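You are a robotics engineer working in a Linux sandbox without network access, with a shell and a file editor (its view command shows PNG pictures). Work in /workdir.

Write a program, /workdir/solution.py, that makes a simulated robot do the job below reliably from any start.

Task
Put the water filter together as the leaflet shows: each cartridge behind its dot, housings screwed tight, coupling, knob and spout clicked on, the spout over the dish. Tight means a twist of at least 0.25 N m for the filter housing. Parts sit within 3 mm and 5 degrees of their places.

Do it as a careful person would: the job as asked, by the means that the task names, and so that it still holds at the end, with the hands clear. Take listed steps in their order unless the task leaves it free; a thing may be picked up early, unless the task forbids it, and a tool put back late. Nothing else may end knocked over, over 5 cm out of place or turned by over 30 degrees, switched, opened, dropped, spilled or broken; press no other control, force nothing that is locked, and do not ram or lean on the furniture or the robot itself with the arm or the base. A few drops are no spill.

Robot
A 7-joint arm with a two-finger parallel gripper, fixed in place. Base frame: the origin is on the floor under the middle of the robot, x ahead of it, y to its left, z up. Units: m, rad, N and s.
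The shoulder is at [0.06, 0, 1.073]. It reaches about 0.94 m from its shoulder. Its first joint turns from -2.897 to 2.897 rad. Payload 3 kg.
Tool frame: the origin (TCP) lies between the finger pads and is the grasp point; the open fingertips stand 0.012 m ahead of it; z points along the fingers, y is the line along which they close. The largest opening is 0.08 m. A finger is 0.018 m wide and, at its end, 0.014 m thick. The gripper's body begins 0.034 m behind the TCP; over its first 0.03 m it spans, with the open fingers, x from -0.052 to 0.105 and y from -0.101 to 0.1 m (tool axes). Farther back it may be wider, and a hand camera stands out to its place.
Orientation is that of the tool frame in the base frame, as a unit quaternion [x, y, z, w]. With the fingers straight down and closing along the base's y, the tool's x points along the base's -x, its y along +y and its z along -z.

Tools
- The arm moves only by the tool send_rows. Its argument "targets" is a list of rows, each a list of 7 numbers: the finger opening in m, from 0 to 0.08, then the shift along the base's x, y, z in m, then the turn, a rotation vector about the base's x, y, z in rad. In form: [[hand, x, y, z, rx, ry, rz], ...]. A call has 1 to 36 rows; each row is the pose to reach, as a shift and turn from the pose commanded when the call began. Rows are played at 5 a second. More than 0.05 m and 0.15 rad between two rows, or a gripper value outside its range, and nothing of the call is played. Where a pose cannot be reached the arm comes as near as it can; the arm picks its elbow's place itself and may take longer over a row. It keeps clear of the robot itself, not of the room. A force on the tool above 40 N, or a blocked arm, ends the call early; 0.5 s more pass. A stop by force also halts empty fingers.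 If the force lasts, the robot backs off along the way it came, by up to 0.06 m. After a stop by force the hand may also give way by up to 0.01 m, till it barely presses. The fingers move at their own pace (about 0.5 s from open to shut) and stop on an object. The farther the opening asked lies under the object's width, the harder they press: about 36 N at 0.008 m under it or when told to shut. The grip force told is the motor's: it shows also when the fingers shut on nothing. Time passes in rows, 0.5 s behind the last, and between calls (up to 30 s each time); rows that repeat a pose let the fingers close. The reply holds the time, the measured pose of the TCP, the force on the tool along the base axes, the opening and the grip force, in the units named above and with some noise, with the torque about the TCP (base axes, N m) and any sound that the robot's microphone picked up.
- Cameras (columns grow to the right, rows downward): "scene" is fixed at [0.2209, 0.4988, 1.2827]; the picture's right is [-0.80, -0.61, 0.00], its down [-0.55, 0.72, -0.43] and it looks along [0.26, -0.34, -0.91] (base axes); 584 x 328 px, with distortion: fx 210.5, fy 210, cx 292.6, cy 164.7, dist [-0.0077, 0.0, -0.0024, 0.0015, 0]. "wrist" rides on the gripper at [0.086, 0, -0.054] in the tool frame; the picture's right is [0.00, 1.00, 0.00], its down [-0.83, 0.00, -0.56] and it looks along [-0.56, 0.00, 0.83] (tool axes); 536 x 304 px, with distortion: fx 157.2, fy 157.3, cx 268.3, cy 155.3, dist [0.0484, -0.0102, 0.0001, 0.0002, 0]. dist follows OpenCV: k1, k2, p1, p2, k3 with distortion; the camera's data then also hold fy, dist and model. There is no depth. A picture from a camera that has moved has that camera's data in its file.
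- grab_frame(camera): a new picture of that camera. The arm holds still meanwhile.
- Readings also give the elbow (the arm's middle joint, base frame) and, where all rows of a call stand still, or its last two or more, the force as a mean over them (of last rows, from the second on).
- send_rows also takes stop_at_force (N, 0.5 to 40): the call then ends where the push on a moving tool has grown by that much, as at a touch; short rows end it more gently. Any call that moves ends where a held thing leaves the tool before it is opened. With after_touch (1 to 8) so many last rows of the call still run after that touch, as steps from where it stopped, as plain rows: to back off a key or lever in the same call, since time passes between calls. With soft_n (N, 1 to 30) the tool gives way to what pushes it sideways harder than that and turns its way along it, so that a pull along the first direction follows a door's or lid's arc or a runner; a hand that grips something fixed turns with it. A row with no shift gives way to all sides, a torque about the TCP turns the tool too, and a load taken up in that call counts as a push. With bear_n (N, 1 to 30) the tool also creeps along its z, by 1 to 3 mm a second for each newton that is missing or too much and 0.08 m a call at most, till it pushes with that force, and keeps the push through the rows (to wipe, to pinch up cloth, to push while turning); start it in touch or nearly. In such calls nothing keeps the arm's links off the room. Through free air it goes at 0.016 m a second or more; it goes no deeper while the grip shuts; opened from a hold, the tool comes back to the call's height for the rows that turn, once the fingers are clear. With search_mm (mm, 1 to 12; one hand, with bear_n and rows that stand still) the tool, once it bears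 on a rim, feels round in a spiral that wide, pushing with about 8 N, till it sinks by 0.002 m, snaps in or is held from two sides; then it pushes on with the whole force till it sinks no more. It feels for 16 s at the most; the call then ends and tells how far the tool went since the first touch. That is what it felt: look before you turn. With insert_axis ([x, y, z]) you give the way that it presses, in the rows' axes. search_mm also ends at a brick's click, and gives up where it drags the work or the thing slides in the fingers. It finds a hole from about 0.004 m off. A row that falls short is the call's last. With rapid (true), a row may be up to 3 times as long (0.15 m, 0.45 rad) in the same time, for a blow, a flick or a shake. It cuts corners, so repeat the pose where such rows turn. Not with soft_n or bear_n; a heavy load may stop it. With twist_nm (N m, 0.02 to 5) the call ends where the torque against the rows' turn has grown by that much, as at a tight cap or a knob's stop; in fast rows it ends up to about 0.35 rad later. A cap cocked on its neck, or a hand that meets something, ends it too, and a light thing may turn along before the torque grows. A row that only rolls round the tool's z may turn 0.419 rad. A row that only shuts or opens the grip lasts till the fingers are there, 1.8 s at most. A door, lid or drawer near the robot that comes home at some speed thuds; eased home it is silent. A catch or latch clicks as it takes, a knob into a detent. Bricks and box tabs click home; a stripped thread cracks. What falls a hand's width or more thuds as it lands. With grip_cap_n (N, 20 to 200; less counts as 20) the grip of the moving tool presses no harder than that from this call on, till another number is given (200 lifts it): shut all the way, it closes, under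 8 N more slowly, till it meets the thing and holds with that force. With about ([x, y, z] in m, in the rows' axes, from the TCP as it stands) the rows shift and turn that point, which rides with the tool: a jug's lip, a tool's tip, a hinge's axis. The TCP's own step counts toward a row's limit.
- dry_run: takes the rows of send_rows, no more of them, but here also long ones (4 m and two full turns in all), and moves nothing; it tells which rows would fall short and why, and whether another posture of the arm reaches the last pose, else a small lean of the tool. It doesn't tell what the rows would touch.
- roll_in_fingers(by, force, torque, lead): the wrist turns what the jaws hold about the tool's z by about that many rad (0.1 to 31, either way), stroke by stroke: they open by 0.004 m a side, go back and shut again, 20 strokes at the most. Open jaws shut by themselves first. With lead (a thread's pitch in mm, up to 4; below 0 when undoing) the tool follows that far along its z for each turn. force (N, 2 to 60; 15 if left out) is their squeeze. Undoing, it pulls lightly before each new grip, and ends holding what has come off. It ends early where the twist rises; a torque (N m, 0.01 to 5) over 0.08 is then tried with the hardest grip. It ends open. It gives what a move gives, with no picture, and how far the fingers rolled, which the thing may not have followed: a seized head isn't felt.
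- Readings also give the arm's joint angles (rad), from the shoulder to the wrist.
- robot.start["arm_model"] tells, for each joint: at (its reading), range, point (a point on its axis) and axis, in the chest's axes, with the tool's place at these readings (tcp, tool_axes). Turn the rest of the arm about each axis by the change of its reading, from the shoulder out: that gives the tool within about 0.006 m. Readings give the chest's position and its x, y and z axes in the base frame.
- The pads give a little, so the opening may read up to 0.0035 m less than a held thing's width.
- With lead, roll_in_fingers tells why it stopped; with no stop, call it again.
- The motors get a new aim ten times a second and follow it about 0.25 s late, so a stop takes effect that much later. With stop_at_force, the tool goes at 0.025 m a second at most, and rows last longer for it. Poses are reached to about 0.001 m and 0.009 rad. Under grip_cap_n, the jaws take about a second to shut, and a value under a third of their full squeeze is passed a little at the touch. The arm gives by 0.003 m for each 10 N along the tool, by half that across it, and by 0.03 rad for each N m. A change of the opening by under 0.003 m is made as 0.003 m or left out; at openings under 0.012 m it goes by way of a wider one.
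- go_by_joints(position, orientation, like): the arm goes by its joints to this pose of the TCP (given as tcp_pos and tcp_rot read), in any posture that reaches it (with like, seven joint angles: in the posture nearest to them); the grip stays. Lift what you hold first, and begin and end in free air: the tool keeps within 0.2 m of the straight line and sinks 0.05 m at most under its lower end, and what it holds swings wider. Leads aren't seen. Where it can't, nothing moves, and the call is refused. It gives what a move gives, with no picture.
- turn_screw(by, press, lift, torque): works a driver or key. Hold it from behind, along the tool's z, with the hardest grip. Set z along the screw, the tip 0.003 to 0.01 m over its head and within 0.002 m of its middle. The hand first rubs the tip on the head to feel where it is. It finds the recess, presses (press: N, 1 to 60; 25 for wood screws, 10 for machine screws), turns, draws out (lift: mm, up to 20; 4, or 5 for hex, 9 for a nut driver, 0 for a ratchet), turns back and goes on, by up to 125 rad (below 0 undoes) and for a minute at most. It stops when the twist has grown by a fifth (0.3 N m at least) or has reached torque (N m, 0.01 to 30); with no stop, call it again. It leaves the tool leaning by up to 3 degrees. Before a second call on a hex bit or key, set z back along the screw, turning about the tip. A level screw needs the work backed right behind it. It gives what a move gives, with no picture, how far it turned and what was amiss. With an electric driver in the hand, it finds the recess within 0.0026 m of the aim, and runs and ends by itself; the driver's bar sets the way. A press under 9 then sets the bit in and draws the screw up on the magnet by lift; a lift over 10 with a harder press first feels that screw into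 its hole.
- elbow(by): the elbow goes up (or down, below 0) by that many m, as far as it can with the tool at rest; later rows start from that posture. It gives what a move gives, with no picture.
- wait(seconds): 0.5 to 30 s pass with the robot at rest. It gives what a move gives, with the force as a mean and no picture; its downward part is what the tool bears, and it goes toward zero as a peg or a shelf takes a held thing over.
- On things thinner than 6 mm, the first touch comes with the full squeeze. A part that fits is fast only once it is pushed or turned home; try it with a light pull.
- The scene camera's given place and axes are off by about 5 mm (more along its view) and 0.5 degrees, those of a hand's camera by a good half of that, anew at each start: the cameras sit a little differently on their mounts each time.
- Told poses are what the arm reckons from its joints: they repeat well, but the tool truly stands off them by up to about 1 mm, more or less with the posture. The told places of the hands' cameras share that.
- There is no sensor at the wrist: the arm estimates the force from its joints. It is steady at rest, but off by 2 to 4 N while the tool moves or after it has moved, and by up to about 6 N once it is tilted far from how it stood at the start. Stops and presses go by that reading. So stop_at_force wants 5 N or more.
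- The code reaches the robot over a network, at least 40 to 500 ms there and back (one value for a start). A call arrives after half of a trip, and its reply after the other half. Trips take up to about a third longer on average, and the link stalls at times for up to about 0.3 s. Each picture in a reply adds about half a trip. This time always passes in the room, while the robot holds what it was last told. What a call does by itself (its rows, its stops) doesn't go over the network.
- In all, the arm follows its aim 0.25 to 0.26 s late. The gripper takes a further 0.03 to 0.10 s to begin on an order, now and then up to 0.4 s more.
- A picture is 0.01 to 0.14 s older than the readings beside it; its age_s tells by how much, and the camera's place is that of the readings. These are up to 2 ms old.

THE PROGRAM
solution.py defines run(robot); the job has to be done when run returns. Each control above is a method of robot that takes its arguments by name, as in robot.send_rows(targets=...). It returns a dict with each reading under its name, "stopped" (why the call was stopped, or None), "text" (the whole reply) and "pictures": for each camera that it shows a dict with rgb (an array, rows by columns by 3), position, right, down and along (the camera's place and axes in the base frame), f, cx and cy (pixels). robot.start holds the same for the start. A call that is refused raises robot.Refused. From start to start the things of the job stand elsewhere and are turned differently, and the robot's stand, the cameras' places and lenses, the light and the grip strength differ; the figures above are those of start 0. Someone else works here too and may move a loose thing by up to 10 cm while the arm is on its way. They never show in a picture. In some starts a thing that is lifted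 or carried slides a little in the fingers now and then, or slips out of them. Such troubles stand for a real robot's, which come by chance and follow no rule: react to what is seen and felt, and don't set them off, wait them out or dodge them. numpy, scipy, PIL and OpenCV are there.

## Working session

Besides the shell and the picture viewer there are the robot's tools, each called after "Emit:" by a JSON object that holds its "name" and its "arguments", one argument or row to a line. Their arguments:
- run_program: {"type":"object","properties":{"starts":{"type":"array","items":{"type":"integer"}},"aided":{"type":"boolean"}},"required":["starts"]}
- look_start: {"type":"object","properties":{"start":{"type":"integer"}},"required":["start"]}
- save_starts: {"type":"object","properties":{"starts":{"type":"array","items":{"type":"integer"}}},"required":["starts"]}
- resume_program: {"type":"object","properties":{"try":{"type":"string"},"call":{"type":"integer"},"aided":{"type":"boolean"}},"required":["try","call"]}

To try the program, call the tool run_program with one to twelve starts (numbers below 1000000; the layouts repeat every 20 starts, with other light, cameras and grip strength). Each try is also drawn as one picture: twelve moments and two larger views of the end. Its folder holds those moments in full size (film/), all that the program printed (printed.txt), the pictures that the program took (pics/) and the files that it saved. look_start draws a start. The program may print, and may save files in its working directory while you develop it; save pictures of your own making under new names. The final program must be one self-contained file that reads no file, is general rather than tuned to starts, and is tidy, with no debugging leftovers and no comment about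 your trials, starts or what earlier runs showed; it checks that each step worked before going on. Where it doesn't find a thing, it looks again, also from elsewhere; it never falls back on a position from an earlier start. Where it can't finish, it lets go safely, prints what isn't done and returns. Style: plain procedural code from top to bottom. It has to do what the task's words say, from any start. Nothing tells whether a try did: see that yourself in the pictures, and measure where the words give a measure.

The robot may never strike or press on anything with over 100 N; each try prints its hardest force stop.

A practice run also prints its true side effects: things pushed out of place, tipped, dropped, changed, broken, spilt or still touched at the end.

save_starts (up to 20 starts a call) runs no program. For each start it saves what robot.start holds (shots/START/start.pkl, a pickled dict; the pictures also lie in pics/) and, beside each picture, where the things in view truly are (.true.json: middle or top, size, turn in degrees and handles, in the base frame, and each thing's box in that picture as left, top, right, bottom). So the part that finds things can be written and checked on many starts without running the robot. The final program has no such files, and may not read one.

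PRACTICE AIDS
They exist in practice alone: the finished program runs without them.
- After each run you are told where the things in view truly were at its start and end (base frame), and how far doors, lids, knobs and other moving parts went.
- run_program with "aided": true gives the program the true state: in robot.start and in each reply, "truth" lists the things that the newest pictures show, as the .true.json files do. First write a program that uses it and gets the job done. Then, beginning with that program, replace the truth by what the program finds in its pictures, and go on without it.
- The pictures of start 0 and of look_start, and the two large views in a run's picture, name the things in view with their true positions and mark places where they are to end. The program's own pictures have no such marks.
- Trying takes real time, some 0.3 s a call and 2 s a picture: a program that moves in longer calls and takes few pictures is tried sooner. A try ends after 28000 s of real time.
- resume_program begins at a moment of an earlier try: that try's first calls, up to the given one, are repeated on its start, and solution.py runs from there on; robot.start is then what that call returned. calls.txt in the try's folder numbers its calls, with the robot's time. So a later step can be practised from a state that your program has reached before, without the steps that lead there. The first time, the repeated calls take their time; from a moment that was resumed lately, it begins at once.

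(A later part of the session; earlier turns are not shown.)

```bash
cd /workdir; cat src/f_job.py src/z_dev.py
```

```text
# ---------------------------------------------------------------- taking a part

# For each kind (mm): the height of the grip over its foot, its width there, the opening for taking and for leaving it,
# how high it is held over its seat before it goes in, its top, and the push (N) that seats it.
CARTRIDGE_GRIP = (73, 36, 56, 56, 22, 102, 12)
GRIPS = {"dish": (22, 56, 76, 68, 13, 18, 12), "grille": (16.5, 48, 68, 60, 11, 8, 12), "knob": (19, 32, 52, 46, 21, 24, 30),
         "coupling": (19, 19, 42, 36, 23, 28, 30), "seal": (11.5, 4, 22, 14, 27, 4, 0), "cap": (17.5, 28, 44, 44, 18, 18, 20),
         "housing": (128, 36, 56, 54, 113, 133, 0), "spout": (147, 12, 40, 36, 24, 174, 30),
         "sediment": CARTRIDGE_GRIP, "carbon": CARTRIDGE_GRIP, "ceramic": CARTRIDGE_GRIP}
SEAL_WALL = 0.0249
YAWS = np.arange(-12, 12) * math.pi / 12


def grip_of(kind):
    keys = ("height", "width", "take", "leave", "hover", "top")
    return dict(zip(keys, np.array(GRIPS[kind][:6]) * MM), push=GRIPS[kind][6])


def hidden_share(things, eyes, others):
    """How much of each thing's outline the others hide from the eye that goes with it."""
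    shares = []
    for thing, eye in zip(things, eyes):
        points = outline(thing, eye)[0][::4]
        shares.append(np.any([covered(points, eye, other, 1.0) for other in others] + [np.zeros(len(points))], 0).mean())
    return np.array(shares)


def plan_take(name, cloud):
    """The best way to take a standing part; the plan's grip is the TCP's place from the part's foot."""
    thing = WORLD[name]
    kind, grip = thing["kind"], grip_of(thing["kind"])
    if kind == "spout":
        tip_lean = math.asin(thing["rot"][2, 0])
        choices = [(yaw_of(thing) + math.pi + spin, lean - tip_lean, grip["height"] * thing["rot"][:, 2], 4 * abs(spin) + 3 * lean)
                   for spin in (0, 0.12, -0.12, 0.25, -0.25) for lean in (0, 0.15, 0.3)]
    elif kind == "seal":
        across = yaw_of(WORLD["big tray"])
        raised = thing["pos"][2] > TABLE + 0.008
        choices = [(across + yaw, lean, side * SEAL_WALL * heading(across + yaw + math.pi / 2) + height * UP, 0.1 * abs(yaw) + 3 * abs(lean))
                   for yaw in ((0, math.pi) if raised else YAWS) for side in (1, -1) for lean in (0, -0.15, 0.15)
                   for height in [(grip["height"] if raised else FINGERTIP + 0.001) + 0.007 * abs(lean)]]
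    else:
        choices = [(bearing_of(thing["pos"]) + yaw, lean, (grip["height"] + 0.005 * abs(lean)) * UP, 0.03 * yaw ** 2 + 4 * abs(lean))
                   for yaw in YAWS for lean in (0, -0.2, 0.2, -0.4)]
    rots = np.array([tool_down(yaw, lean) for yaw, lean, _, _ in choices])
    grips = np.array([choice[2] for choice in choices])
    rise = max(0.03, grip["top"] + 0.022 - grip["height"])
    eyes = thing["pos"] + grips + rise * UP + rots @ CAMERA["at"]
    others = [other for other in others_than(name) if other["kind"] in GRIPS and np.linalg.norm((other["pos"] - thing["pos"])[:2]) < 0.14]
    dislike = np.array([choice[3] for choice in choices]) + 3 * hidden_share([thing] * len(eyes), eyes, others)
    plan = plan_visit(thing["pos"] + grips, rots, dislike, rise, grip["take"], cloud)
    return dict(plan, grip=grips[plan["choice"]], foot=thing["pos"])


def find_again(robot, name):
    """Look round for a part that isn't where it was thought to be."""
    spot = WORLD[name]["pos"]
    for spin, height in ((0.0, 1.0), (1.0, 1.0), (-1.0, 1.0), (0.0, 1.1)):
        view = look_from(robot, np.r_[spot[:2], height], bearing_of(spot) + spin, -0.15)
        WORLD[name] = make_thing(WORLD[name]["kind"], np.r_[spot[:2], ground_under(WORLD[name])])
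        if track_part([view], name, 0.008):
            return
    WORLD[name]["lost"] = True
    raise Trouble(f"the {name} isn't to be found")


def go_to_part(robot, name):
    """Bring the open fingers just over the part, wherever it is by then."""
    for _ in range(5):
        if "lost" in WORLD[name]:
            find_again(robot, name)
        cloud = cloud_without(name)
        plan = plan_take(name, cloud)
        go_over(robot, plan, cloud_without())
        set_fingers(robot, grip_of(WORLD[name]["kind"])["take"])
        view = look(robot)
        if well_shown(view, name) and not track_part([view], name, 0.006):
            WORLD[name]["lost"] = True
            continue
        track_around(view, plan["goal"], name)
        if np.linalg.norm(WORLD[name]["pos"] - plan["foot"]) > 0.008 or np.abs(cloud_without(name) - cloud).max() > 0.012:
            continue
        go_down(robot, plan)
        if not track_part([look(robot)], name, 0.008):
            WORLD[name]["lost"] = True
        elif np.linalg.norm(WORLD[name]["pos"] - plan["foot"]) < 0.012:
            return plan
    raise Trouble(f"the {name} doesn't stay in view")


def take(robot, name):
    plan = go_to_part(robot, name)
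    thing = WORLD[name]
    kind, grip = thing["kind"], grip_of(thing["kind"])
    goal = place_in(thing, grip["height"] * UP) if kind == "spout" else thing["pos"] + plan["grip"]
    for _ in range(2):
        move(robot, np.r_[goal[:2], HAND["pos"][2] - 0.003], plan["rot"], pace=0.008)
    if move(robot, goal, plan["rot"], pace=0.005, rest=2, stop_at_force=10) and HAND["pos"][2] > goal[2] + 0.002:
        raise Trouble(f"the fingers met something on the way to the {name}")
    set_fingers(robot, 0.0)
    if not max(0.0025, grip["width"] - 0.004) < HAND["width"] < grip["width"] + 0.0025:
        set_fingers(robot, grip["take"])
        raise Trouble(f"the fingers didn't close on the {name} as they should")
    pos, rot = (thing["pos"] - HAND["pos"]) @ HAND["rot"], HAND["rot"].T @ thing["rot"]
    pos[1] = math.copysign(SEAL_WALL, pos[1]) if kind == "seal" else 0.0
    if kind == "spout":
        axis = unit(rot[:, 2] * [1, 0, 1])
        rot = np.stack([np.cross([0, -1, 0], axis), [0, -1, 0], axis], 1)
    HAND["held"] = dict(make_thing(kind, pos, rot), name=name, width=HAND["width"], home=WORLD.pop(name))
    measure_grip(look(robot))
    glide(robot, (HAND["rot"] @ rot)[:, 2] * (0.025 if kind == "spout" else 0.012), pace=0.005, rest=0)


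def keep_held(view, thing):
    HAND["held"].update(pos=(thing["pos"] - view["tcp"]) @ view["tool"], rot=view["tool"].T @ thing["rot"])


def held_in_view(view):
    """The held part, to be told by its edges alone; what may hide it; and axes across the pads, between them and up the part."""
    held = HAND["held"]
    thing = dict(held_in_world(held, view["tcp"], view["tool"]), kind="held", shape=shape_of(held))
    others = [WORLD["base"]] + [WORLD[name] for name in FITTED if held["kind"] != "housing"]
    between, up = view["tool"][:, 1], thing["rot"][:, 2]
    return thing, others, np.stack([unit(np.cross(between, up)), between, up], 1)


def measure_grip(view):
    """Measure where the fingers have the part while it still stands, so that its height is known."""
    before, others, axes = held_in_view(view)
    lean = 0.03 * (HAND["held"]["kind"] == "spout")
    thing, share = fit_thing([view], before, others, freedom((0.003, 0.001, 0), (0.1 * lean, lean, 0), axes), pivot=view["tcp"])
    debug("grip", np.round((thing["pos"] - before["pos"]) @ view["tool"] * 1e3, 1), np.round(turn_of(thing["rot"] @ before["rot"].T) @ view["tool"], 3), round(share, 2), round(likeness([view], thing, others), 2), held_truth(view, thing))
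    keep_held(view, thing)


def measure_held(view):
    """See whether the held part has slid along the fingers or, failing that, swung between them."""
    before, others, axes = held_in_view(view)
    long = grip_of(HAND["held"]["kind"])["top"] > 0.05
    slides = np.outer(np.arange(-0.012, 0.0085, 0.0005), axes[:, 2])
    scores = shift_scores([view], before, others, slides) * (1 - 8 * np.linalg.norm(slides, axis=1))
    thing, share = fit_thing([view], dict(before, pos=before["pos"] + slides[scores.argmax()]), others,
                             freedom((0, 0.0005, 0.002), (0.003 * long, 0.01 * long, 0), axes), pivot=view["tcp"])
    score = likeness([view], thing, others)
    shifts = square(0.008, 0.001) @ axes[:, [0, 2, 1]].T
    best = (0.0, None)
    for angle in np.arange(-0.3, 0.31, 0.025 if long else 0.075):
        swing = turn(angle * axes[:, 1])
        guess = dict(before, pos=view["tcp"] + swing @ (before["pos"] - view["tcp"]), rot=swing @ before["rot"])
        scores = shift_scores([view], guess, others, shifts)
        if scores.max() > best[0]:
            best = (scores.max(), dict(guess, pos=guess["pos"] + shifts[scores.argmax()]))
    swung, _ = fit_thing([view], best[1], others, freedom((0.001, 0.0005, 0.002), (0.005, 0.05, 0), axes), pivot=view["tcp"])
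    other = likeness([view], swung, others)
    if other > 1.2 * score:
        thing = swung
    debug("held", np.round((thing["pos"] - before["pos"]) @ view["tool"] * 1e3, 1), np.round(turn_of(thing["rot"] @ before["rot"].T) @ view["tool"], 3), round(share, 2), round(score, 2), round(other, 2), held_truth(view, thing))
    keep_held(view, thing)


# ---------------------------------------------------------------- fitting a part

def plan_put(local, cloud):
    """The best way to bring the held part, upright, to its seat on the base."""
    held, base = HAND["held"], WORLD["base"]
    grip = grip_of(held["kind"])
    upright = base["rot"] @ held["rot"].T
    facing = wrap(math.atan2(-upright[0, 1], upright[1, 1]) - yaw_of(base))
    spins = np.zeros(1) if held["kind"] == "spout" else YAWS - facing
    rots = turn(np.outer(spins, UP)) @ upright
    goals = place_in(base, local) - rots @ held["pos"]
    if held["kind"] == "seal":
        goals += 0.022 * UP
    rise = 0.005 if held["kind"] == "seal" else grip["hover"]
    return plan_visit(goals, rots, 0.4 * wrap(spins + facing) ** 2 * (len(spins) > 1), rise, grip["leave"], cloud, held)


def seat_in_view(view, local):
    """Where the held part's foot is to end. A cap goes by its cartridge and the grille by the dish, for these have play."""
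    kind = HAND["held"]["kind"]
    bearers = {"cap": CARTRIDGES, "grille": ("dish",)}.get(kind, ())
    for name in bearers:
        if name in FITTED and FITTED[name][1] == local[1]:
            lean = 0.02 * (kind == "cap")
            bearer, _ = fit_thing([view], WORLD[name], hiders(view, name), freedom((0.001, 0.001, 0), (lean, lean, 0)))
            debug("bearer", np.round((place_in(bearer, local - FITTED[name]) - place_in(WORLD["base"], local)) * 1e3, 1))
            return place_in(bearer, local - FITTED[name])
    return place_in(WORLD["base"], local)


def line_up(robot, local, height):
    """Bring the held part upright over its seat, height above it, by what the camera shows of both."""
    for _ in range(4):
        view = look(robot)
        measure_held(view)
        if track_base(view, 0.004) > 0.02:
            raise Trouble("the base was moved")
        seat = seat_in_view(view, local)
        held = HAND["held"]
        thing = held_in_world(held, view["tcp"], view["tool"])
        righting = np.cross(thing["rot"][:, 2], UP)
        if held["kind"] == "spout":
            righting = righting + UP * wrap(yaw_of(WORLD["base"]) - yaw_of(thing))
        rot = turn(righting) @ view["tool"]
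        goal = seat + height * UP - rot @ held["pos"]
        miss = np.linalg.norm((seat - thing["pos"])[:2])
        debug("miss", np.round((seat - thing["pos"]) * 1e3, 1), np.round(righting, 3))
        goal, rot = goal + HAND["pos"] - view["tcp"], rot @ view["tool"].T @ HAND["rot"]
        if miss < 0.0012 and np.linalg.norm(righting) < 0.015:
            for below in (0.0015, 0.003):
                move(robot, goal - below * UP, rot, pace=0.003)
            return
        settle(robot, goal, rot)
    raise Trouble("the part doesn't line up with its seat")


def gap_to(local):
    """How far the held part's foot is above its seat."""
    return (HAND["pos"] + HAND["rot"] @ HAND["held"]["pos"] - place_in(WORLD["base"], local))[2]


def clicked():
    return "snap" in HAND["text"] or "click" in HAND["text"]


def touch_down(robot, depth):
    """Go down slowly till the push has grown by 10 N, at most by depth and what the arm gives. Tells of a click."""
    glide(robot, -UP * (depth + 0.006), pace=0.003, rest=2, stop_at_force=10)
    return clicked()


def push_home(robot, force):
    """From a light touch, push harder step by step, till a click or up to force, and ease off. Tells of a click."""
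    start, light, aim = HAND["pos"][2], HAND["force"][2], 0.0
    heard = False
    while aim < 0.03 and not heard and HAND["force"][2] - light < force - 2:
        step = 0.003 if HAND["force"][2] - light < force - 20 else 0.0013
        if glide(robot, -UP * step, pace=0.0013, rest=2, stop_at_force=40):
            return clicked()
        aim += step
        heard = clicked()
    glide(robot, UP * (aim - start + HAND["pos"][2]), pace=0.003, rest=2)
    return heard


def insert(robot, local):
    """Lower the held part into its seat; tells of a click."""
    kind = HAND["held"]["kind"]
    grip = grip_of(kind)
    rim = {"housing": 0.0135}.get(kind, 0.0095 if grip["push"] > 15 else 0.0029)
    for attempt in range(3):
        line_up(robot, local, 0.026 if kind == "housing" else grip["hover"])
        heard = touch_down(robot, gap_to(local))
        debug("gap", gap_to(local) * 1e3)
        if gap_to(local) > rim and attempt:
            play(robot, np.zeros((30, 6)), bear_n=10, search_mm=3)
            debug("gap after search", gap_to(local) * 1e3)
        if gap_to(local) < rim:
            if grip["push"] > 15 and not heard:
                heard = push_home(robot, grip["push"])
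                debug("gap after push", gap_to(local) * 1e3, heard)
            return heard
        glide(robot, UP * max(0.005, min(0.026, grip["hover"]) - gap_to(local)), pace=0.004, rest=2)
    raise Trouble("the part doesn't go into its seat")


def leave(robot, local):
    """Open the fingers and draw them up past the part."""
    held, HAND["held"] = HAND["held"], None
    grip = grip_of(held["kind"])
    WORLD[held["name"]] = make_thing(held["kind"], place_in(WORLD["base"], local), WORLD["base"]["rot"])
    set_fingers(robot, grip["leave"])
    glide(robot, UP * max(0.025, grip["top"] + 0.02 - grip["height"]), pace=0.006, rest=2)


def height_over_seat(robot, name, local):
    """How high the part stands over its seat, by a picture; None where it isn't on it at all."""
    view = look(robot)
    track_base(view, 0.004, name)
    others = hiders(view, name)
    thing = make_thing(WORLD[name]["kind"], place_in(WORLD["base"], local), WORLD["base"]["rot"])
    lifts = np.outer(np.arange(-0.002, 0.022, 0.0005), UP)
    thing["pos"] = thing["pos"] + lifts[shift_scores([view], thing, others, lifts).argmax()]
    thing, share = fit_thing([view], thing, others, freedom((0.0003, 0.0003, 0.005)))
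    score = likeness([view], thing, others)
    debug("over seat", name, np.round((thing["pos"] - place_in(WORLD["base"], local)) * 1e3, 1), round(share, 2), round(score, 2))
    return (thing["pos"] - place_in(WORLD["base"], local))[2] if seen(thing, 1.15 * score) else None


def press(robot, name, local, spin=0.0):
    """Push a part home with the fingertips; gives how high it then stands over its seat."""
    kind = WORLD[name]["kind"]
    opening = {"seal": 0.048, "dish": 0.04}.get(kind, 0.0)
    cloud = cloud_without(name, "base")
    goal = place_in(WORLD["base"], local + [-0.022 * (kind == "spout"), 0, grip_of(kind)["top"] + FINGERTIP])
    facing = math.atan2(-HAND["rot"][0, 1], HAND["rot"][1, 1]) + spin
    rots = np.array([tool_down(facing + yaw) for yaw in YAWS])
    plan = plan_visit(np.tile(goal, (len(rots), 1)), rots, 0.5 * np.abs(YAWS), 0.03, opening, cloud)
    if plan["choice"] != len(YAWS) // 2 or spin or np.linalg.norm(plan["hover"] - HAND["pos"]) > 0.05:
        go_over(robot, plan, cloud_without())
        go_down(robot, plan)
    set_fingers(robot, opening)
    settle(robot, plan["hover"], plan["rot"])
    if not touch_down(robot, 0.03) and kind not in ("dish", "grille"):
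        push_home(robot, 30 if kind != "seal" else 15)
    gap = HAND["pos"][2] - goal[2]
    debug("pressed", name, gap * 1e3)
    move(robot, plan["hover"] + 0.01 * UP, pace=0.008, rest=2)
    set_fingers(robot, max(opening, 0.05))
    return gap


def screw_on(robot, local):
    """Turn the held housing down its thread till it is tight, and feel that it is."""
    held, HAND["held"] = HAND["held"], None
    WORLD[held["name"]] = make_thing("housing", place_in(WORLD["base"], local))
    for _ in range(4):
        note(robot.roll_in_fingers(by=20, force=25, torque=0.42, lead=3), may_stop=True)
        HAND["opening"] = HAND["width"]
        debug("screwed", (HAND["pos"] + HAND["rot"] @ held["pos"] - place_in(WORLD["base"], local)) * 1e3)
        if "rose" in HAND["text"]:
            set_fingers(robot, 0.0)
            rest = HAND["torque"][2]
            tight = play(robot, np.outer(np.linspace(0.01, 0.25, 25), [0, 0, 0, 0, 0, -1]), twist_nm=0.33)
            debug("twist", HAND["torque"][2] - rest, tight)
            set_fingers(robot, grip_of("housing")["leave"])
            if tight:
                glide(robot, UP * 0.03, pace=0.006, rest=2)
                return
    raise Trouble("the housing doesn't get tight")


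def put(robot, local):
    """Fit the held part at this place on the base, and see that it sits there."""
    name, kind = HAND["held"]["name"], HAND["held"]["kind"]
    for _ in range(4):
        cloud = cloud_without()
        plan = plan_put(local, cloud)
        go_over(robot, plan, cloud)
        view = look(robot)
        measure_held(view)
        moved = track_base(view, 0.008)
        track_around(view, plan["goal"])
        if moved < 0.01 and np.abs(cloud_without() - cloud).max() < 0.012:
            break
    go_down(robot, plan)
    heard = False
    if kind == "seal":
        line_up(robot, local, grip_of(kind)["hover"])
        touch_down(robot, gap_to(local) - 0.02)
        debug("seal gap", gap_to(local) * 1e3)
        glide(robot, UP * 0.0007)
    elif kind == "housing":
        line_up(robot, local, grip_of(kind)["hover"])
        if glide(robot, -UP * (gap_to(local) - 0.026), pace=0.006, rest=2, stop_at_force=10):
            raise Trouble("the housing doesn't pass over its cartridge")
    if kind != "seal":
        heard = insert(robot, local)
    if kind == "housing":
        screw_on(robot, local)
    else:
        leave(robot, local)
    for attempt in range(3):
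        height = height_over_seat(robot, name, local)
        if height is None:
            break
        if height < 0.0018 and (heard or attempt or kind not in ("knob", "coupling", "spout")):
            FITTED[name] = local
            return
        if kind == "housing" or attempt == 2:
            break
        press(robot, name, local, attempt * math.pi / 2)
    WORLD[name]["lost"] = True
    raise Trouble(f"the {name} doesn't sit in its place")


def put_back(robot):
    """Set the held part down where it came from."""
    held = HAND["held"]
    grip, home, cloud = grip_of(held["kind"]), held["home"], cloud_without()
    rots = turn(np.outer(np.zeros(1) if held["kind"] == "spout" else YAWS, UP)) @ home["rot"] @ held["rot"].T
    plan = plan_visit(home["pos"] - rots @ held["pos"], rots, np.zeros(len(rots)), 0.025, grip["take"], cloud, held)
    go_over(robot, plan, cloud)
    go_down(robot, plan)
    touch_down(robot, 0.025)
    HAND["held"], WORLD[held["name"]] = None, home
    set_fingers(robot, grip["take"])


def fit_part(robot, name, local):
    for _ in range(3):
        debug("=====", name)
        try:
            if not HAND["held"]:
                take(robot, name)
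            put(robot, local)
            return
        except Trouble as trouble:
            print(f"{name}: {trouble}")
            debug("TROUBLE", trouble)
            look(robot)
            if DEV.get("halt"):
                raise SystemExit
    if HAND["held"]:
        put_back(robot)


def run(robot):
    robot = Spy(robot)
    learn_arm(robot.start)
    learn_camera(robot.start)
    note(robot.start)
    HAND["opening"] = 0.08
    far_views = survey(robot)
    necks = read_dots(study_base(robot, far_views))
    study_tray(robot, "big tray", far_views)
    study_tray(robot, "small tray", far_views)
    steps = [("dish", SEAT), ("knob", STEM), ("coupling", NIPPLE), ("grille", SEAT + 0.014 * UP)]
    steps += [(f"seal {i + 1}", neck) for i, neck in enumerate(NECKS)]
    steps += [(name, NECKS[necks[name]]) for name in CARTRIDGES]
    steps += [(f"cap {i + 1}", neck + 0.092 * UP) for i, neck in enumerate(NECKS)]
    steps += [(f"housing {i + 1}", neck + 0.0035 * UP) for i, neck in enumerate(NECKS[::-1])]
    steps += [("spout", SOCKET)]
    steps = dev_steps(steps)
    for name, local in steps:
        fit_part(robot, name, local)
    go_clear(robot)
    missing = [name for name, _ in steps if name not in FITTED]
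    print("Not done: " + ", ".join(missing) if missing else "The water filter is put together.")


import pickle, time
DEV = {"n": 0, "truth": None, "t0": time.time(), "halt": 0}
def fmt(x):
    if isinstance(x, np.ndarray): return str(np.round(x, 4).tolist())
    if isinstance(x, (float, np.floating)): return "%.4g" % x
    return str(x)
LOG = open("log.txt", "w", buffering=1)
def debug(*a): print("   ", *[fmt(x) for x in a], file=LOG)
KNOWN = ("clock", "tcp_", "wrist_force", "torque", "width", "gripper_force", "joint", "elbow", "chest")
class Spy:
    def __init__(s, robot): s.r = robot; s.start = robot.start; s.Refused = robot.Refused; s.calls = 0; DEV["truth"] = robot.start.get("truth")
    def __getattr__(s, name):
        def call(**kw):
            r = getattr(s.r, name)(**kw); s.calls += 1
            if r.get("truth"): DEV["truth"] = r["truth"]
            if name == "grab_frame":
                p = dict(r["pictures"][kw["camera"]]); p["rgb"] = cv2.imencode(".png", p["rgb"])[1]
                pickle.dump(dict(p=p, width=HAND.get("width"), world=WORLD, fitted=FITTED, err=CAMERA["error"], held=HAND.get("held"), truth=r.get("truth"), at=CAMERA["at"], axes=CAMERA["axes"]), open("p%04d.pkl" % s.calls, "wb"))
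                print("#%d look" % s.calls, file=LOG)
            elif "tcp_pos" in r:
                extra = " | ".join(l for l in r["text"].split("\n") if not l.startswith(KNOWN))
                print("#%d %s %s t%.0f p%s F%s T%s w%s q%s %s" % (s.calls, name[:5], {k: v for k, v in kw.items() if k not in ("targets", "position", "orientation", "like")} or "", r["clock"], r["tcp_pos"], r["wrist_force"], r["torque"], r["width"], np.round(r["joint angles"], 1).tolist() if name != "send_rows" else "", extra), file=LOG)
                if DEV.get("strict") and "passed its limit" in r["text"]: raise SystemExit("hard stop")
            return r
        return call
NAMES = {"water filter base": "base", "housing seal": "seal", "sediment cartridge": "sediment", "carbon cartridge": "carbon", "ceramic cartridge": "ceramic", "cartridge cap": "cap", "drip dish": "dish", "drip grille": "grille", "filter housing": "housing", "inlet coupling": "coupling"}
BASES = [[0.464, 0.142], [0.49, 0.143], [0.551, 0.141], [0.396, 0.464], [0.505, 0.289], [0.429, 0.139], [0.584, 0.148], [0.404, 0.243], [0.421, 0.429], [0.579, 0.298], [0.451, 0.155], [0.436, 0.255], [0.601, 0.207], [0.501, 0.308], [0.547, 0.14], [0.565, 0.154], [0.502, 0.143], [0.516, 0.255], [0.457, 0.159], [0.401, 0.295]]
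def held_truth(view, thing):
    kind = HAND["held"]["kind"]
    ts = [t for t in DEV["truth"] or [] if NAMES.get(t["name"], t["name"].split()[-1]) == kind]
    if not ts or kind == "spout": return ""
    mid = place_in(thing, UP * grip_of(kind)["top"] / 2)
    t = min(ts, key=lambda t: np.linalg.norm(t["centre"] - mid))
    return "T" + str(np.round((t["centre"] - mid) @ view["tool"] * 1e3, 1).tolist()).replace(" ", "") + str(t["tilt"])
def dev_steps(steps):
    layout = int(np.linalg.norm(np.array(BASES) - place_in(WORLD["base"], np.array([-0.0325, -0.013, 0]))[:2], axis=1).argmin())
    want = SUBSET.get(layout)
    debug("layout", layout, want)
    if want is None: return steps
    if isinstance(want, int): return [(n, l) for n, l in steps if l[1] == NECKS[want][1] or n == "spout"]
    return [(n, l) for n, l in steps if n.split()[0] in want]
SUBSET = {0: 0, 3: 1, 7: 2, 14: 1, 11: ("knob", "coupling", "dish", "grille", "spout"), 9: ("seal", "spout")}
```

```bash
cd /workdir; cat src/c_vision.py src/d_move.py
```

```text
# ---------------------------------------------------------------- pictures

CAMERA = {"error": np.zeros(6)}
WORLD = {}


def learn_camera(start):
    """Where the hand camera is said to sit on the tool."""
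    picture = start["pictures"]["wrist"]
    CAMERA["at"] = (picture["position"] - ARM["tcp"]) @ ARM["tool"]
    CAMERA["axes"] = ARM["tool"].T @ np.array([picture["right"], picture["down"], picture["along"]]).T
    CAMERA["error"] = np.zeros(6)


def make_view(picture, opening):
    told = Rotation.from_matrix(np.array([picture["right"], picture["down"], picture["along"]]).T).as_matrix()
    tool = told @ CAMERA["axes"].T
    image = cv2.GaussianBlur(picture["rgb"].astype(np.float32), (0, 0), 0.7)
    view = {"image": image, "told": told, "told at": np.array(picture["position"]), "opening": opening,
            "tool": tool, "tcp": picture["position"] - tool @ CAMERA["at"],
            "focal": np.array([picture["f"], picture.get("fy", picture["f"])]),
            "middle": np.array([picture["cx"], picture["cy"]]), "dist": np.array(picture.get("dist", np.zeros(5))),
            "slopes": slopes(image), "crisp": slopes(image - 0.9 * cv2.GaussianBlur(image, (0, 0), 3.0)),
            "level": image.mean(2) + 25, "tints": tints(image)}
    return aim_view(view)


def slopes(image):
    return [cv2.Sobel(image, cv2.CV_32F, *way, ksize=3, scale=0.125) for way in ((1, 0), (0, 1))]


def tints(image):
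    """How much each pixel is of each colour, from 0 to 1; brightness is taken against that of the whole picture."""
    red, green, blue = np.log(image + 8).transpose(2, 0, 1)
    light = (red + green + blue) / 3
    light -= np.median(light[:len(light) * 2 // 3])
    levels = {"blue": np.minimum(blue - red - 0.35, 2 * (blue - green - 0.12)) / 0.3,
              "teal": np.minimum(green - red - 0.3, 2 * (green - blue + 0.2)) / 0.3,
              "red": (red - green - 0.5) / 0.3, "grey": (0.6 - np.abs(red - blue - 0.05)) / 0.25,
              "bluer": (blue - red - cv2.GaussianBlur(blue - red, (0, 0), 18) - 0.12) / 0.25,
              "holes": (cv2.morphologyEx(light, cv2.MORPH_BLACKHAT, np.ones((9, 9))) - 0.05) / 0.2,
              "white": (light - 0.05) / 0.3, "dark": (0.3 - light) / 0.4}
    return {name: np.clip(level, 0.0, 1.0) for name, level in levels.items()}


def aim_view(view):
    view["eye"] = view["told at"] + view["told"] @ CAMERA["error"][:3]
    view["axes"] = view["told"] @ turn(CAMERA["error"][3:])
    return view


def project(view, points):
    """Pixels of the points; far outside the picture for those that aren't in front of the camera."""
    local = (points - view["eye"]) @ view["axes"]
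    depth = np.maximum(local[..., 2], 1e-6)
    x, y = np.clip(local[..., 0] / depth, -1.9, 1.9), np.clip(local[..., 1] / depth, -1.3, 1.3)
    k1, k2, p1, p2, k3 = view["dist"]
    r2 = x * x + y * y
    gain = 1 + r2 * (k1 + r2 * (k2 + r2 * k3))
    bent = np.stack([x * gain + 2 * p1 * x * y + p2 * (r2 + 2 * x * x), y * gain + p1 * (r2 + 2 * y * y) + 2 * p2 * x * y], -1)
    return np.where(((np.abs(x) < 1.9) & (np.abs(y) < 1.3) & (depth > 0.02))[..., None],
                    bent * view["focal"] + view["middle"], -1000.0)


def in_picture(view, pixels, border=3):
    height, width = view["image"].shape[:2]
    return ((pixels > border) & (pixels < [width - 1 - border, height - 1 - border])).all(-1)


def sample(image, pixels):
    flat = pixels.reshape(-1, 2).astype(np.float32)
    padded = np.resize(flat, (-(-len(flat) // 512), 512, 2))
    values = cv2.remap(image, padded, None, cv2.INTER_LINEAR, borderMode=cv2.BORDER_REPLICATE)
    return values.reshape(-1, *image.shape[2:])[:len(flat)].reshape(pixels.shape[:-1] + image.shape[2:])


def behind_fingers(view, points):
    """Which points the fingers hide; they are grown by the uncertainty of the camera's place."""
    half = view["opening"] / 2
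    boxes = np.array([[[-0.012, half - 0.002, -0.014], [0.012, half + 0.017, 0.014]],
                      [[-0.013, half + 0.002, -0.024], [0.013, half + 0.025, -0.008]],
                      [[-0.014, half - 0.002, -0.04], [0.014, half + 0.03, -0.022]],
                      [[-0.034, -0.11, -0.1], [0.034, 0.11, -0.032]]])
    mirrored = boxes[:3] * [1, -1, 1]
    mirrored[:, :, 1] = mirrored[:, ::-1, 1]
    start = (points - view["tcp"]) @ view["tool"]
    return through_boxes(start, (view["eye"] - points) @ view["tool"], np.vstack([boxes, mirrored]))


def seen_edges(view, thing, others):
    """The thing's edge points that show in the view, their pixels and the edges' normals in the picture."""
    points, ways = outline(thing, view["eye"])
    pixels = project(view, points)
    show = ~covered(points, view["eye"], thing, -0.3)
    show[show] = unhidden(view, points[show], others)
    points, pixels = points[show], pixels[show]
    run = unit(project(view, points + 1e-4 * ways[show]) - pixels)
    return points, pixels, np.stack([-run[:, 1], run[:, 0]], 1)


def edge_strength(view, pixels, normals):
    """Contrast across the edges at these pixels, from 0 to 1."""
    right, down = (sample(slope, pixels) for slope in view["crisp"])
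    across = np.linalg.norm(right * normals[:, :1] + down * normals[:, 1:], axis=-1)
    along = np.linalg.norm(right * normals[:, 1:] - down * normals[:, :1], axis=-1)
    contrast = np.maximum(across - along, 0.0) / sample(view["level"], pixels)
    return contrast / (contrast + 0.03)


def nearest_edges(view, pixels, normals, reach):
    """How far along its normal each pixel lies from an edge in the picture, and that edge's weight."""
    steps = np.arange(-reach - 0.25, reach + 0.3, 0.25)
    spots = pixels[:, None] + steps[:, None] * normals[:, None]
    across = sum(sample(view["slopes"][i], spots) * normals[:, None, i:i + 1] for i in (0, 1))
    slope = cv2.GaussianBlur(np.linalg.norm(across, axis=2), (5, 1), 1.0, borderType=cv2.BORDER_REPLICATE)
    peaks = (slope[:, 1:-1] >= slope[:, :-2]) & (slope[:, 1:-1] > slope[:, 2:])
    merit = slope[:, 1:-1] * peaks * np.exp(-(steps[1:-1] / reach) ** 2)
    best, rows = merit.argmax(1) + 1, np.arange(len(pixels))
    before, peak, after = slope[rows, best - 1], slope[rows, best], slope[rows, best + 1]
    offset = steps[best] + 0.125 * np.clip((before - after) / np.minimum(before - 2 * peak + after, -1e-6), -1, 1)
    contrast = peak / sample(view["level"], pixels)
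    return offset, (merit.max(1) > 0) * np.clip((contrast - 0.02) / 0.1, 0.0, 1.0)


def pixel_rates(view, points, pixels, normals):
    """Pixels along the normals for each metre that the points move along x, y and z."""
    return np.stack([((project(view, points + 1e-4 * way) - pixels) * normals).sum(1) / 1e-4 for way in np.eye(3)], 1)


def fit_thing(views, thing, others, moves, pivot=None, reaches=(3.0, 2.0, 1.5, 1.25), calibrate=False):
    """Move the thing till its edges lie on those in the views.

    Each column of moves is a shift and a turn about pivot that is as likely as the others. With calibrate,
    the camera's place on the hand is fitted too. Returns the thing and the share of its edges that were found."""
    thing = dict(thing)
    pivot = np.zeros(3) if pivot is None else (pivot - thing["pos"]) @ thing["rot"]
    count = moves.shape[1]
    spread = np.array([0.005, 0.005, 0.005, 0.01, 0.01, 0.01]) * calibrate
    gone = np.r_[np.zeros(count), calibrate * CAMERA["error"] / np.maximum(spread, 1e-9)]
    share = 0.0
    for reach in reaches:
        rates, offsets, weights = [], [], []
        centre = place_in(thing, pivot)
        for view in views:
            points, pixels, normals = seen_edges(aim_view(view), thing, others)
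            if len(points) < 8:
                continue
            rate = pixel_rates(view, points, pixels, normals)
            own = np.hstack([rate, np.cross(points - centre, rate)]) @ moves
            camera = -np.hstack([rate @ view["told"], np.cross(points - view["eye"], rate) @ view["told"]]) * spread
            offset, weight = nearest_edges(view, pixels, normals, reach)
            rates.append(np.hstack([own, camera]))
            offsets.append(offset)
            weights.append(weight)
        if not rates:
            return thing, 0.0
        rates, offsets, weights = np.vstack(rates), np.concatenate(offsets), np.concatenate(weights)
        step = np.zeros(count + 6)
        for _ in range(5):
            trust = weights / (1 + ((offsets - rates @ step) / (0.35 * reach)) ** 2) ** 1.5
            step = np.linalg.solve(rates.T @ (rates * trust[:, None]) + np.eye(count + 6), rates.T @ (trust * offsets) - gone)
        gone += step
        twist = moves @ step[:count]
        thing["rot"] = turn(twist[3:]) @ thing["rot"]
        thing["pos"] = centre + twist[:3] - thing["rot"] @ pivot
        CAMERA["error"] = CAMERA["error"] + step[count:] * spread
        share = float(((np.abs(offsets - rates @ step) < 0.7) & (weights > 0.1)).mean())
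    return thing, share


def unhidden(view, points, others):
    show = in_picture(view, project(view, points)) & ~behind_fingers(view, points)
    for other in others:
        if show.any():
            show[show] = ~covered(points[show], view["eye"], other, 1.0)
    return show


def shift_scores(views, thing, others, shifts):
    """For each small shift of the thing, how well its edges and its colour agree with the views."""
    edges, count, colour, spots = np.zeros(len(shifts)), 0, np.zeros(len(shifts)), 0
    tint, paint = PAINT.get(thing["kind"], ("grey", np.zeros((0, 3))))
    paint = place_in(thing, paint * MM)
    for view in views:
        points, pixels, normals = seen_edges(view, thing, others)
        if len(points) >= 8:
            every = slice(None, None, 1 + len(points) // 110)
            moved = project(view, points[every] + shifts[:, None])
            edges += (edge_strength(view, moved, normals[every]) * in_picture(view, moved)).sum(1)
            count += len(points[every])
            shown = paint[unhidden(view, paint, others)]
            if len(shown):
                colour += sample(view["tints"][tint], project(view, shown + shifts[:, None])).sum(1)
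                spots += len(shown)
    return edges / (count + 5) * (0.3 + 0.7 * (colour + 0.5) / (spots + 1))


def square(reach, step):
    line = np.arange(-round(reach / step), round(reach / step) + 1) * step
    x, y = np.meshgrid(line, line)
    return np.c_[x.ravel(), y.ravel(), np.zeros(x.size)]


def freedom(shift=(0, 0, 0), spin=(0, 0, 0), axes=np.eye(3)):
    """Columns for fit_thing, from the likely shifts along the axes and turns about them."""
    both = np.kron(np.eye(2), axes) * np.r_[shift, spin]
    return both[:, np.r_[shift, spin] > 0]


STANDING = freedom((0.01, 0.01, 0))
TURNING = freedom((0.01, 0.01, 0), (0, 0, 0.05))
LEANING = freedom((0.005, 0.005, 0), (0.04, 0.04, 0.1))


def likeness(views, thing, others):
    return float(shift_scores(views, thing, others, np.zeros((1, 3)))[0])


def locate(views, thing, others, reach=0.008):
    """Find a standing thing that is within reach of where it is thought to be; also gives its likeness there."""
    shifts = square(reach, reach / 8)
    thing = dict(thing, pos=thing["pos"] + shifts[shift_scores(views, thing, others, shifts).argmax()])
    thing, _ = fit_thing(views, thing, others, {"base": TURNING, "tray": TURNING, "spout": LEANING}.get(thing["kind"], STANDING))
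    return thing, likeness(views, thing, others)


# ---------------------------------------------------------------- finding things from afar

MAP_STEP = 0.004
MAP = square(0.8, MAP_STEP).reshape(401, 401, 3) + [0.3, 0.2, TABLE]


def find_marks(views, name, yaws):
    """The place of a tray or of the base, by its colours on a map of the table; also gives how well they agree."""
    level, marks = MARKS[name]
    spots = MAP + level * MM * UP
    sums, total = {tint: 0.0 for tint, _ in marks}, 1e-3
    for view in views:
        distance = np.linalg.norm(spots - view["eye"], axis=2)
        pixels = project(view, spots)
        weight = in_picture(view, pixels) & (distance < 0.85)
        weight[weight] = ~behind_fingers(view, spots[weight])
        weight = weight / distance ** 4
        total = total + weight
        for tint in sums:
            sums[tint] = sums[tint] + weight * sample(view["tints"][tint], pixels)
    maps = {tint: np.pad(cv2.GaussianBlur((sums[tint] / total).astype(np.float32), (0, 0), 0.6), 50) for tint in sums}
    if "red" in maps:
        maps["red"] = np.minimum(3 * maps["red"], 1.0)
    best = (-1.0, None)
    for yaw in yaws:
        score = np.zeros(MAP.shape[:2], np.float32)
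        for tint, points in marks:
            cells = np.round(points * MM @ turn(UP * yaw).T / MAP_STEP).astype(int) + 50
            score += np.sqrt(sum(maps[tint][y:y + len(MAP), x:x + len(MAP)] for x, y, _ in cells) / len(cells)) / len(marks)
        if score.max() > best[0]:
            best = (float(score.max()), make_thing(name.split()[-1], MAP[np.unravel_index(score.argmax(), score.shape)], turn(UP * yaw)))
    return best[1], best[0]


def find_leaflet(views, base):
    """The leaflet behind the base: the sloping plane on which the views show the same print."""
    across, height = np.meshgrid(np.arange(-0.45, 0.451, 0.006), np.arange(0.02, 0.2, 0.006))
    sheet = np.stack([0.58 * height, across, height], 2)
    greys = [cv2.GaussianBlur(np.log(view["image"].mean(2) + 8), (0, 0), 0.8) for view in views]
    best = (0.0, None)
    for yaw in np.radians(np.arange(-39, 40, 3)):
        for back in np.arange(0.04, 0.3, 0.008):
            plane = make_thing("leaflet", place_in(base, np.array([back, 0, 0])), base["rot"] @ turn(UP * yaw))
            spots = place_in(plane, sheet)
            prints = []
            for view, grey in zip(views, greys):
                pixels = project(view, spots)
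                patch = sample(grey, pixels)
                detail = patch - cv2.blur(patch, (7, 7))
                prints.append(in_picture(view, pixels) * detail / np.sqrt(cv2.blur(detail ** 2, (9, 9)) + 0.003))
            alike = (sum(prints) ** 2 - sum(one ** 2 for one in prints)).mean(0)
            window = np.convolve(alike, np.ones(68) / 68, "same")
            if window.max() > best[0]:
                best = (float(window.max()), dict(plane, pos=place_in(plane, np.array([0, across[0, window.argmax()], 0]))))
    return best[1], best[0]


def search(views, thing, others, reach):
    """Look for a standing thing within reach of where it was; gives the best match and its likeness."""
    tile = square(0.024, 0.003)
    found = []
    for middle in square(reach, 0.051):
        there = dict(thing, pos=thing["pos"] + middle)
        scores = shift_scores(views, there, nearby(others, there, views), tile)
        for other in others:
            scores *= np.linalg.norm((there["pos"] + tile - other["pos"])[:, :2], axis=1) > 0.02
        found.append((scores.max(), dict(there, pos=there["pos"] + tile[scores.argmax()])))
    found.sort(key=lambda match: -match[0])
    return max((locate(views, match, others, 0.004) for _, match in found[:5]), key=lambda match: match[1])


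def nearby(others, thing, views):
    """Those of the others that may hide the thing in one of the views."""
    eyes = np.array([view["eye"] for view in views])
    spots = np.tile(thing["pos"], (len(eyes), 1))
    return [other for other in others
            if segment_distance(other["pos"][None] * [1, 1, 0], spots * [1, 1, 0], eyes * [1, 1, 0] + 1e-6).min()
            < {"base": 0.25, "spout": 0.18}.get(other["kind"], 0.1)]


# ---------------------------------------------------------------- moving

HAND = {"held": None, "plan": None}
OVER_ALL = TABLE + 0.215


class Trouble(Exception):
    """A step didn't go as it should."""


def note(reply, may_stop=False):
    """Keep the readings; a lost load or a stop that wasn't looked for is trouble."""
    HAND.update(pos=np.array(reply["tcp_pos"]), rot=Rotation.from_quat(reply["tcp_rot"]).as_matrix(),
                q=np.array(reply["joint angles"]), width=reply["width"], force=np.array(reply["wrist_force"]),
                torque=np.array(reply["torque"]), text=reply["text"])
    held = HAND["held"]
    if held and HAND["width"] < max(0.002, held["width"] - 0.006):
        HAND["held"] = None
        WORLD[held["name"]] = dict(held_in_world(held, HAND["pos"], HAND["rot"]), lost=True)
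        raise Trouble(f"the {held['name']} slipped out of the fingers")
    if reply["stopped"] and not may_stop:
        raise Trouble(f"the arm stopped: {reply['stopped']}")
    return reply["stopped"]


def held_in_world(held, pos, rot):
    return make_thing(held["kind"], pos + rot @ held["pos"], rot @ held["rot"])


def play(robot, steps, **options):
    """Send rows of shift and turn with the present opening; gives the reason if one of the options ended them."""
    rows = [[HAND["opening"], *map(float, step)] for step in steps]
    return note(robot.send_rows(targets=rows, **options), may_stop=bool(options))


def glide(robot, shift, spin=(0, 0, 0), pace=0.03, rest=1, **options):
    """Go straight by shift and spin, at pace (m for each row)."""
    step = np.r_[shift, spin]
    count = int(min(36 - rest, max(1, math.ceil(max(np.linalg.norm(shift) / pace, np.linalg.norm(spin) / 0.13)))))
    return play(robot, [step * min(1.0, (i + 1) / count) for i in range(count + rest)], **options)


def move(robot, pos, rot=None, **options):
    spin = np.zeros(3) if rot is None else turn_of(rot @ HAND["rot"].T)
    return glide(robot, pos - HAND["pos"], spin, **options)


def settle(robot, pos, rot):
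    """Come to the pose from above. The joints' friction then acts as it will on the way farther down."""
    for above in (0.007, 0.0035, 0.0):
        move(robot, pos + above * UP, rot, pace=0.008, rest=1)
    if np.linalg.norm(pos - HAND["pos"]) > 0.003:
        raise Trouble("the arm doesn't get to its place")


def set_fingers(robot, opening):
    HAND["opening"] = float(np.clip(opening, 0.0, 0.08))
    play(robot, np.zeros((3, 6)))


def look(robot):
    return make_view(robot.grab_frame(camera="wrist")["pictures"]["wrist"], HAND["width"])


def others_than(*names):
    return [thing for name, thing in WORLD.items() if name not in names]


def cloud_without(*names):
    return np.vstack([cloud_of(thing) for thing in others_than(*names)] + [np.zeros((0, 4))])


def load_box(held):
    """The box, in the tool's axes, round a held thing."""
    if held is None:
        return np.zeros((0, 2, 3))
    balls = cloud_of(held)
    return np.array([[(balls[:, :3] - balls[:, 3:]).min(0), (balls[:, :3] + balls[:, 3:]).max(0)]])


def hand_cost(pos, rot, cloud, opening, load):
    near = cloud[np.linalg.norm(cloud[:, :2] - pos[:, :2].mean(0), axis=1) < 0.2 + np.ptp(pos[:, :2], axis=0).max()]
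    return (gap_cost(hand_room(pos, rot, near, HAND_BOXES))
            + gap_cost(hand_room(pos, rot, near, np.vstack([finger_boxes(opening), load])) + 0.013))


def plan_visit(goals, rots, dislike, rise, opening, cloud, held=None):
    """Choose among goal poses, and the way to it: down from above, in from the side and down by rise."""
    load = load_box(held)
    top = clear_height(held)
    hovers = goals + rise * UP
    cost = dislike + np.maximum(hand_cost(goals, rots, cloud, opening, load[:0]), hand_cost(hovers, rots, cloud, opening, load[:0]))
    chosen = np.argsort(cost)[:30]
    q, index = postures(goals[chosen], rots[chosen])
    if not len(q):
        raise Trouble("the place is out of reach")
    index = chosen[index]
    total = cost[index] + posture_cost(q, cloud)
    keep = []
    for i in np.argsort(total):
        if len(keep) < 24 and all(index[i] != index[k] or np.abs(q[i] - q[k]).max() > 0.3 for k in keep):
            keep.append(i)
    q, index, total = q[keep], index[keep], total[keep]
    best = None
    for offset in np.vstack([np.zeros((1, 3))] + [circle(radius, 8) for radius in (0.035, 0.08, 0.13)]):
        extra = 8 * np.linalg.norm(offset) + 0.2 * offset.any()
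        live = np.flatnonzero(total + extra < (best["cost"] if best else np.inf))
        if not len(live):
            break
        poses, back = np.unique(index[live], return_inverse=True)
        sides = hovers[poses] + offset
        tops = np.c_[sides[:, :2], np.maximum(sides[:, 2], top)]
        legs = [np.linspace(goals[poses], hovers[poses], 2 + int(rise / 0.04))[1:],
                np.linspace(hovers[poses], sides, 1 + math.ceil(np.linalg.norm(offset) / 0.025))[1:],
                np.linspace(sides, tops, 8)[1:]]
        joints, worst, along = q[live], np.zeros(len(live)), np.zeros(len(poses))
        for leg, stations in enumerate(legs):
            for station in stations:
                joints, good = solve_joints(joints, station[back], rots[poses][back], 4)
                worst = np.maximum(worst, posture_cost(joints, cloud) + 100 * ~good)
                if leg:
                    along = np.maximum(along, hand_cost(station, rots[poses], cloud, opening, load))
        sums = total[live] + worst + along[back] + extra
        k = sums.argmin()
        if best is None or sums[k] < best["cost"]:
            i = index[live[k]]
            best = {"cost": sums[k], "choice": i, "goal": goals[i], "rot": rots[i], "hover": hovers[i], "offset": offset,
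                    "top": tops[back[k]], "joints": joints[k], "final": q[live[k]]}
    return best


def swing_cost(first, last, cloud, held):
    """How near to anything the arm comes, and how far the hand strays, when the joints go straight."""
    q = np.linspace(first, last, 6 + int(np.abs(last - first).max() / 0.1))
    _, _, tcp, tool = chain(q)
    room, own = arm_room(q, cloud)
    hand = hand_room(tcp, tool, cloud, np.vstack([HAND_BOXES, finger_boxes(0.08), load_box(held)]))
    near = gap_cost(np.minimum(room, hand) - 0.008) + gap_cost(own)
    sag = min(tcp[0, 2], tcp[-1, 2]) - tcp[:, 2].min()
    stray = segment_distance(tcp[None], tcp[:1], tcp[-1:] + 1e-6).max()
    tilt = np.arccos(np.clip(-tool[:, 2, 2], -1, 1))
    return (near.max() - max(near[0], near[-1]) + 100 * max(0.0, sag - 0.025) + 30 * max(0.0, stray - 0.13)
            + 5 * max(0.0, tilt.max() - max(tilt[0], tilt[-1]) - 0.35))


def route(first, last, cloud, held, splits=3):
    """Postures by which the arm gets from first to last through free air, and the cost of the worst leg."""
    direct = swing_cost(first, last, cloud, held)
    if direct < 0.4 or not splits:
        return [last], direct
    between = (first + last) / 2
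    _, _, tcp, tool = chain(np.array([first, last, between]))
    out = (tcp - ARM["point"][0]) * [1, 1, 0]
    reach, height = np.linalg.norm(out[:2], axis=1).mean(), tcp[:2, 2].max()
    ways = [unit(unit(out[0]) + unit(out[1])), unit(out[2])]
    vias = np.array([ARM["point"][0] * [1, 1, 0] + (reach + more) * way + (height + lift) * UP
                     for way in ways for more in (0.0, -0.07, 0.07, 0.15) for lift in (0.0, 0.05, 0.13)])
    level = tool_down(math.atan2(-tool[2, 0, 1], tool[2, 1, 1]), np.arcsin(tool[:2, 2, 0]).mean() * -1)
    q, good = solve_joints(np.tile(between, (len(vias), 1)), vias, np.tile(level, (len(vias), 1, 1)), 20)
    if not good.any():
        return [last], direct
    q = q[good]
    own = (posture_cost(q, cloud) + 0.3 * np.abs(q - between).sum(1)
           + gap_cost(hand_room(vias[good], chain(q)[3], cloud, np.vstack([HAND_BOXES, finger_boxes(0.08), load_box(held)])) - 0.008))
    shortlist = np.argsort(own)[:8]
    best = min(shortlist, key=lambda i: own[i] + swing_cost(first, q[i], cloud, held) + swing_cost(q[i], last, cloud, held))
    (there, cost), (on, more) = route(first, q[best], cloud, held, splits - 1), route(q[best], last, cloud, held, splits - 1)
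    return (there + on, max(cost, more)) if max(cost, more) < direct else ([last], direct)


def travel(robot, pos, rot, joints, cloud):
    """Go by the joints through the free air above the things."""
    stations, cost = route(HAND["q"], joints, cloud, HAND["held"])
    debug("travel", round(cost, 2), len(stations))
    _, _, places, turns = chain(np.array(stations))
    places[-1], turns[-1] = pos, rot
    for place, axes, posture in zip(places, turns, stations):
        quat = Rotation.from_matrix(axes).as_quat()
        try:
            note(robot.go_by_joints(position=place.tolist(), orientation=quat.tolist(), like=posture.tolist()))
        except robot.Refused:
            debug("REFUSED")
            _, _, line, tools = chain(np.linspace(HAND["q"], posture, 5))
            for i in range(1, 5):
                move(robot, np.r_[line[i, :2], max(line[i, 2], min(line[0, 2], line[4, 2]))], tools[i], rest=0)
    move(robot, pos, rot)


def go_over(robot, plan, cloud):
    debug("plan", round(plan["cost"], 2), plan["offset"], np.round(plan["final"], 1))
    if plan["cost"] > 40:
        raise Trouble("there is no room for the hand")
    go_clear(robot)
    travel(robot, plan["top"], plan["rot"], plan["joints"], cloud)


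def go_down(robot, plan):
    HAND["plan"] = plan
    if plan["offset"].any():
        move(robot, plan["hover"] + plan["offset"], plan["rot"], pace=0.02, rest=0)
    move(robot, plan["hover"], plan["rot"], pace=0.02, rest=2)


def go_clear(robot):
    """Back up into the free air, the way that the hand came down."""
    plan, HAND["plan"] = HAND["plan"], None
    if plan and HAND["pos"][2] < plan["hover"][2] - 0.003:
        move(robot, np.r_[HAND["pos"][:2], plan["hover"][2]], pace=0.008, rest=0)
    if plan and plan["offset"].any():
        glide(robot, plan["offset"], pace=0.02, rest=0)
    top = clear_height(HAND["held"])
    if HAND["pos"][2] < top - 0.005:
        move(robot, np.r_[HAND["pos"][:2], top], rest=0)


def clear_height(held):
    return OVER_ALL + max([FINGERTIP] + list(load_box(held)[:, 1, 2]))
```

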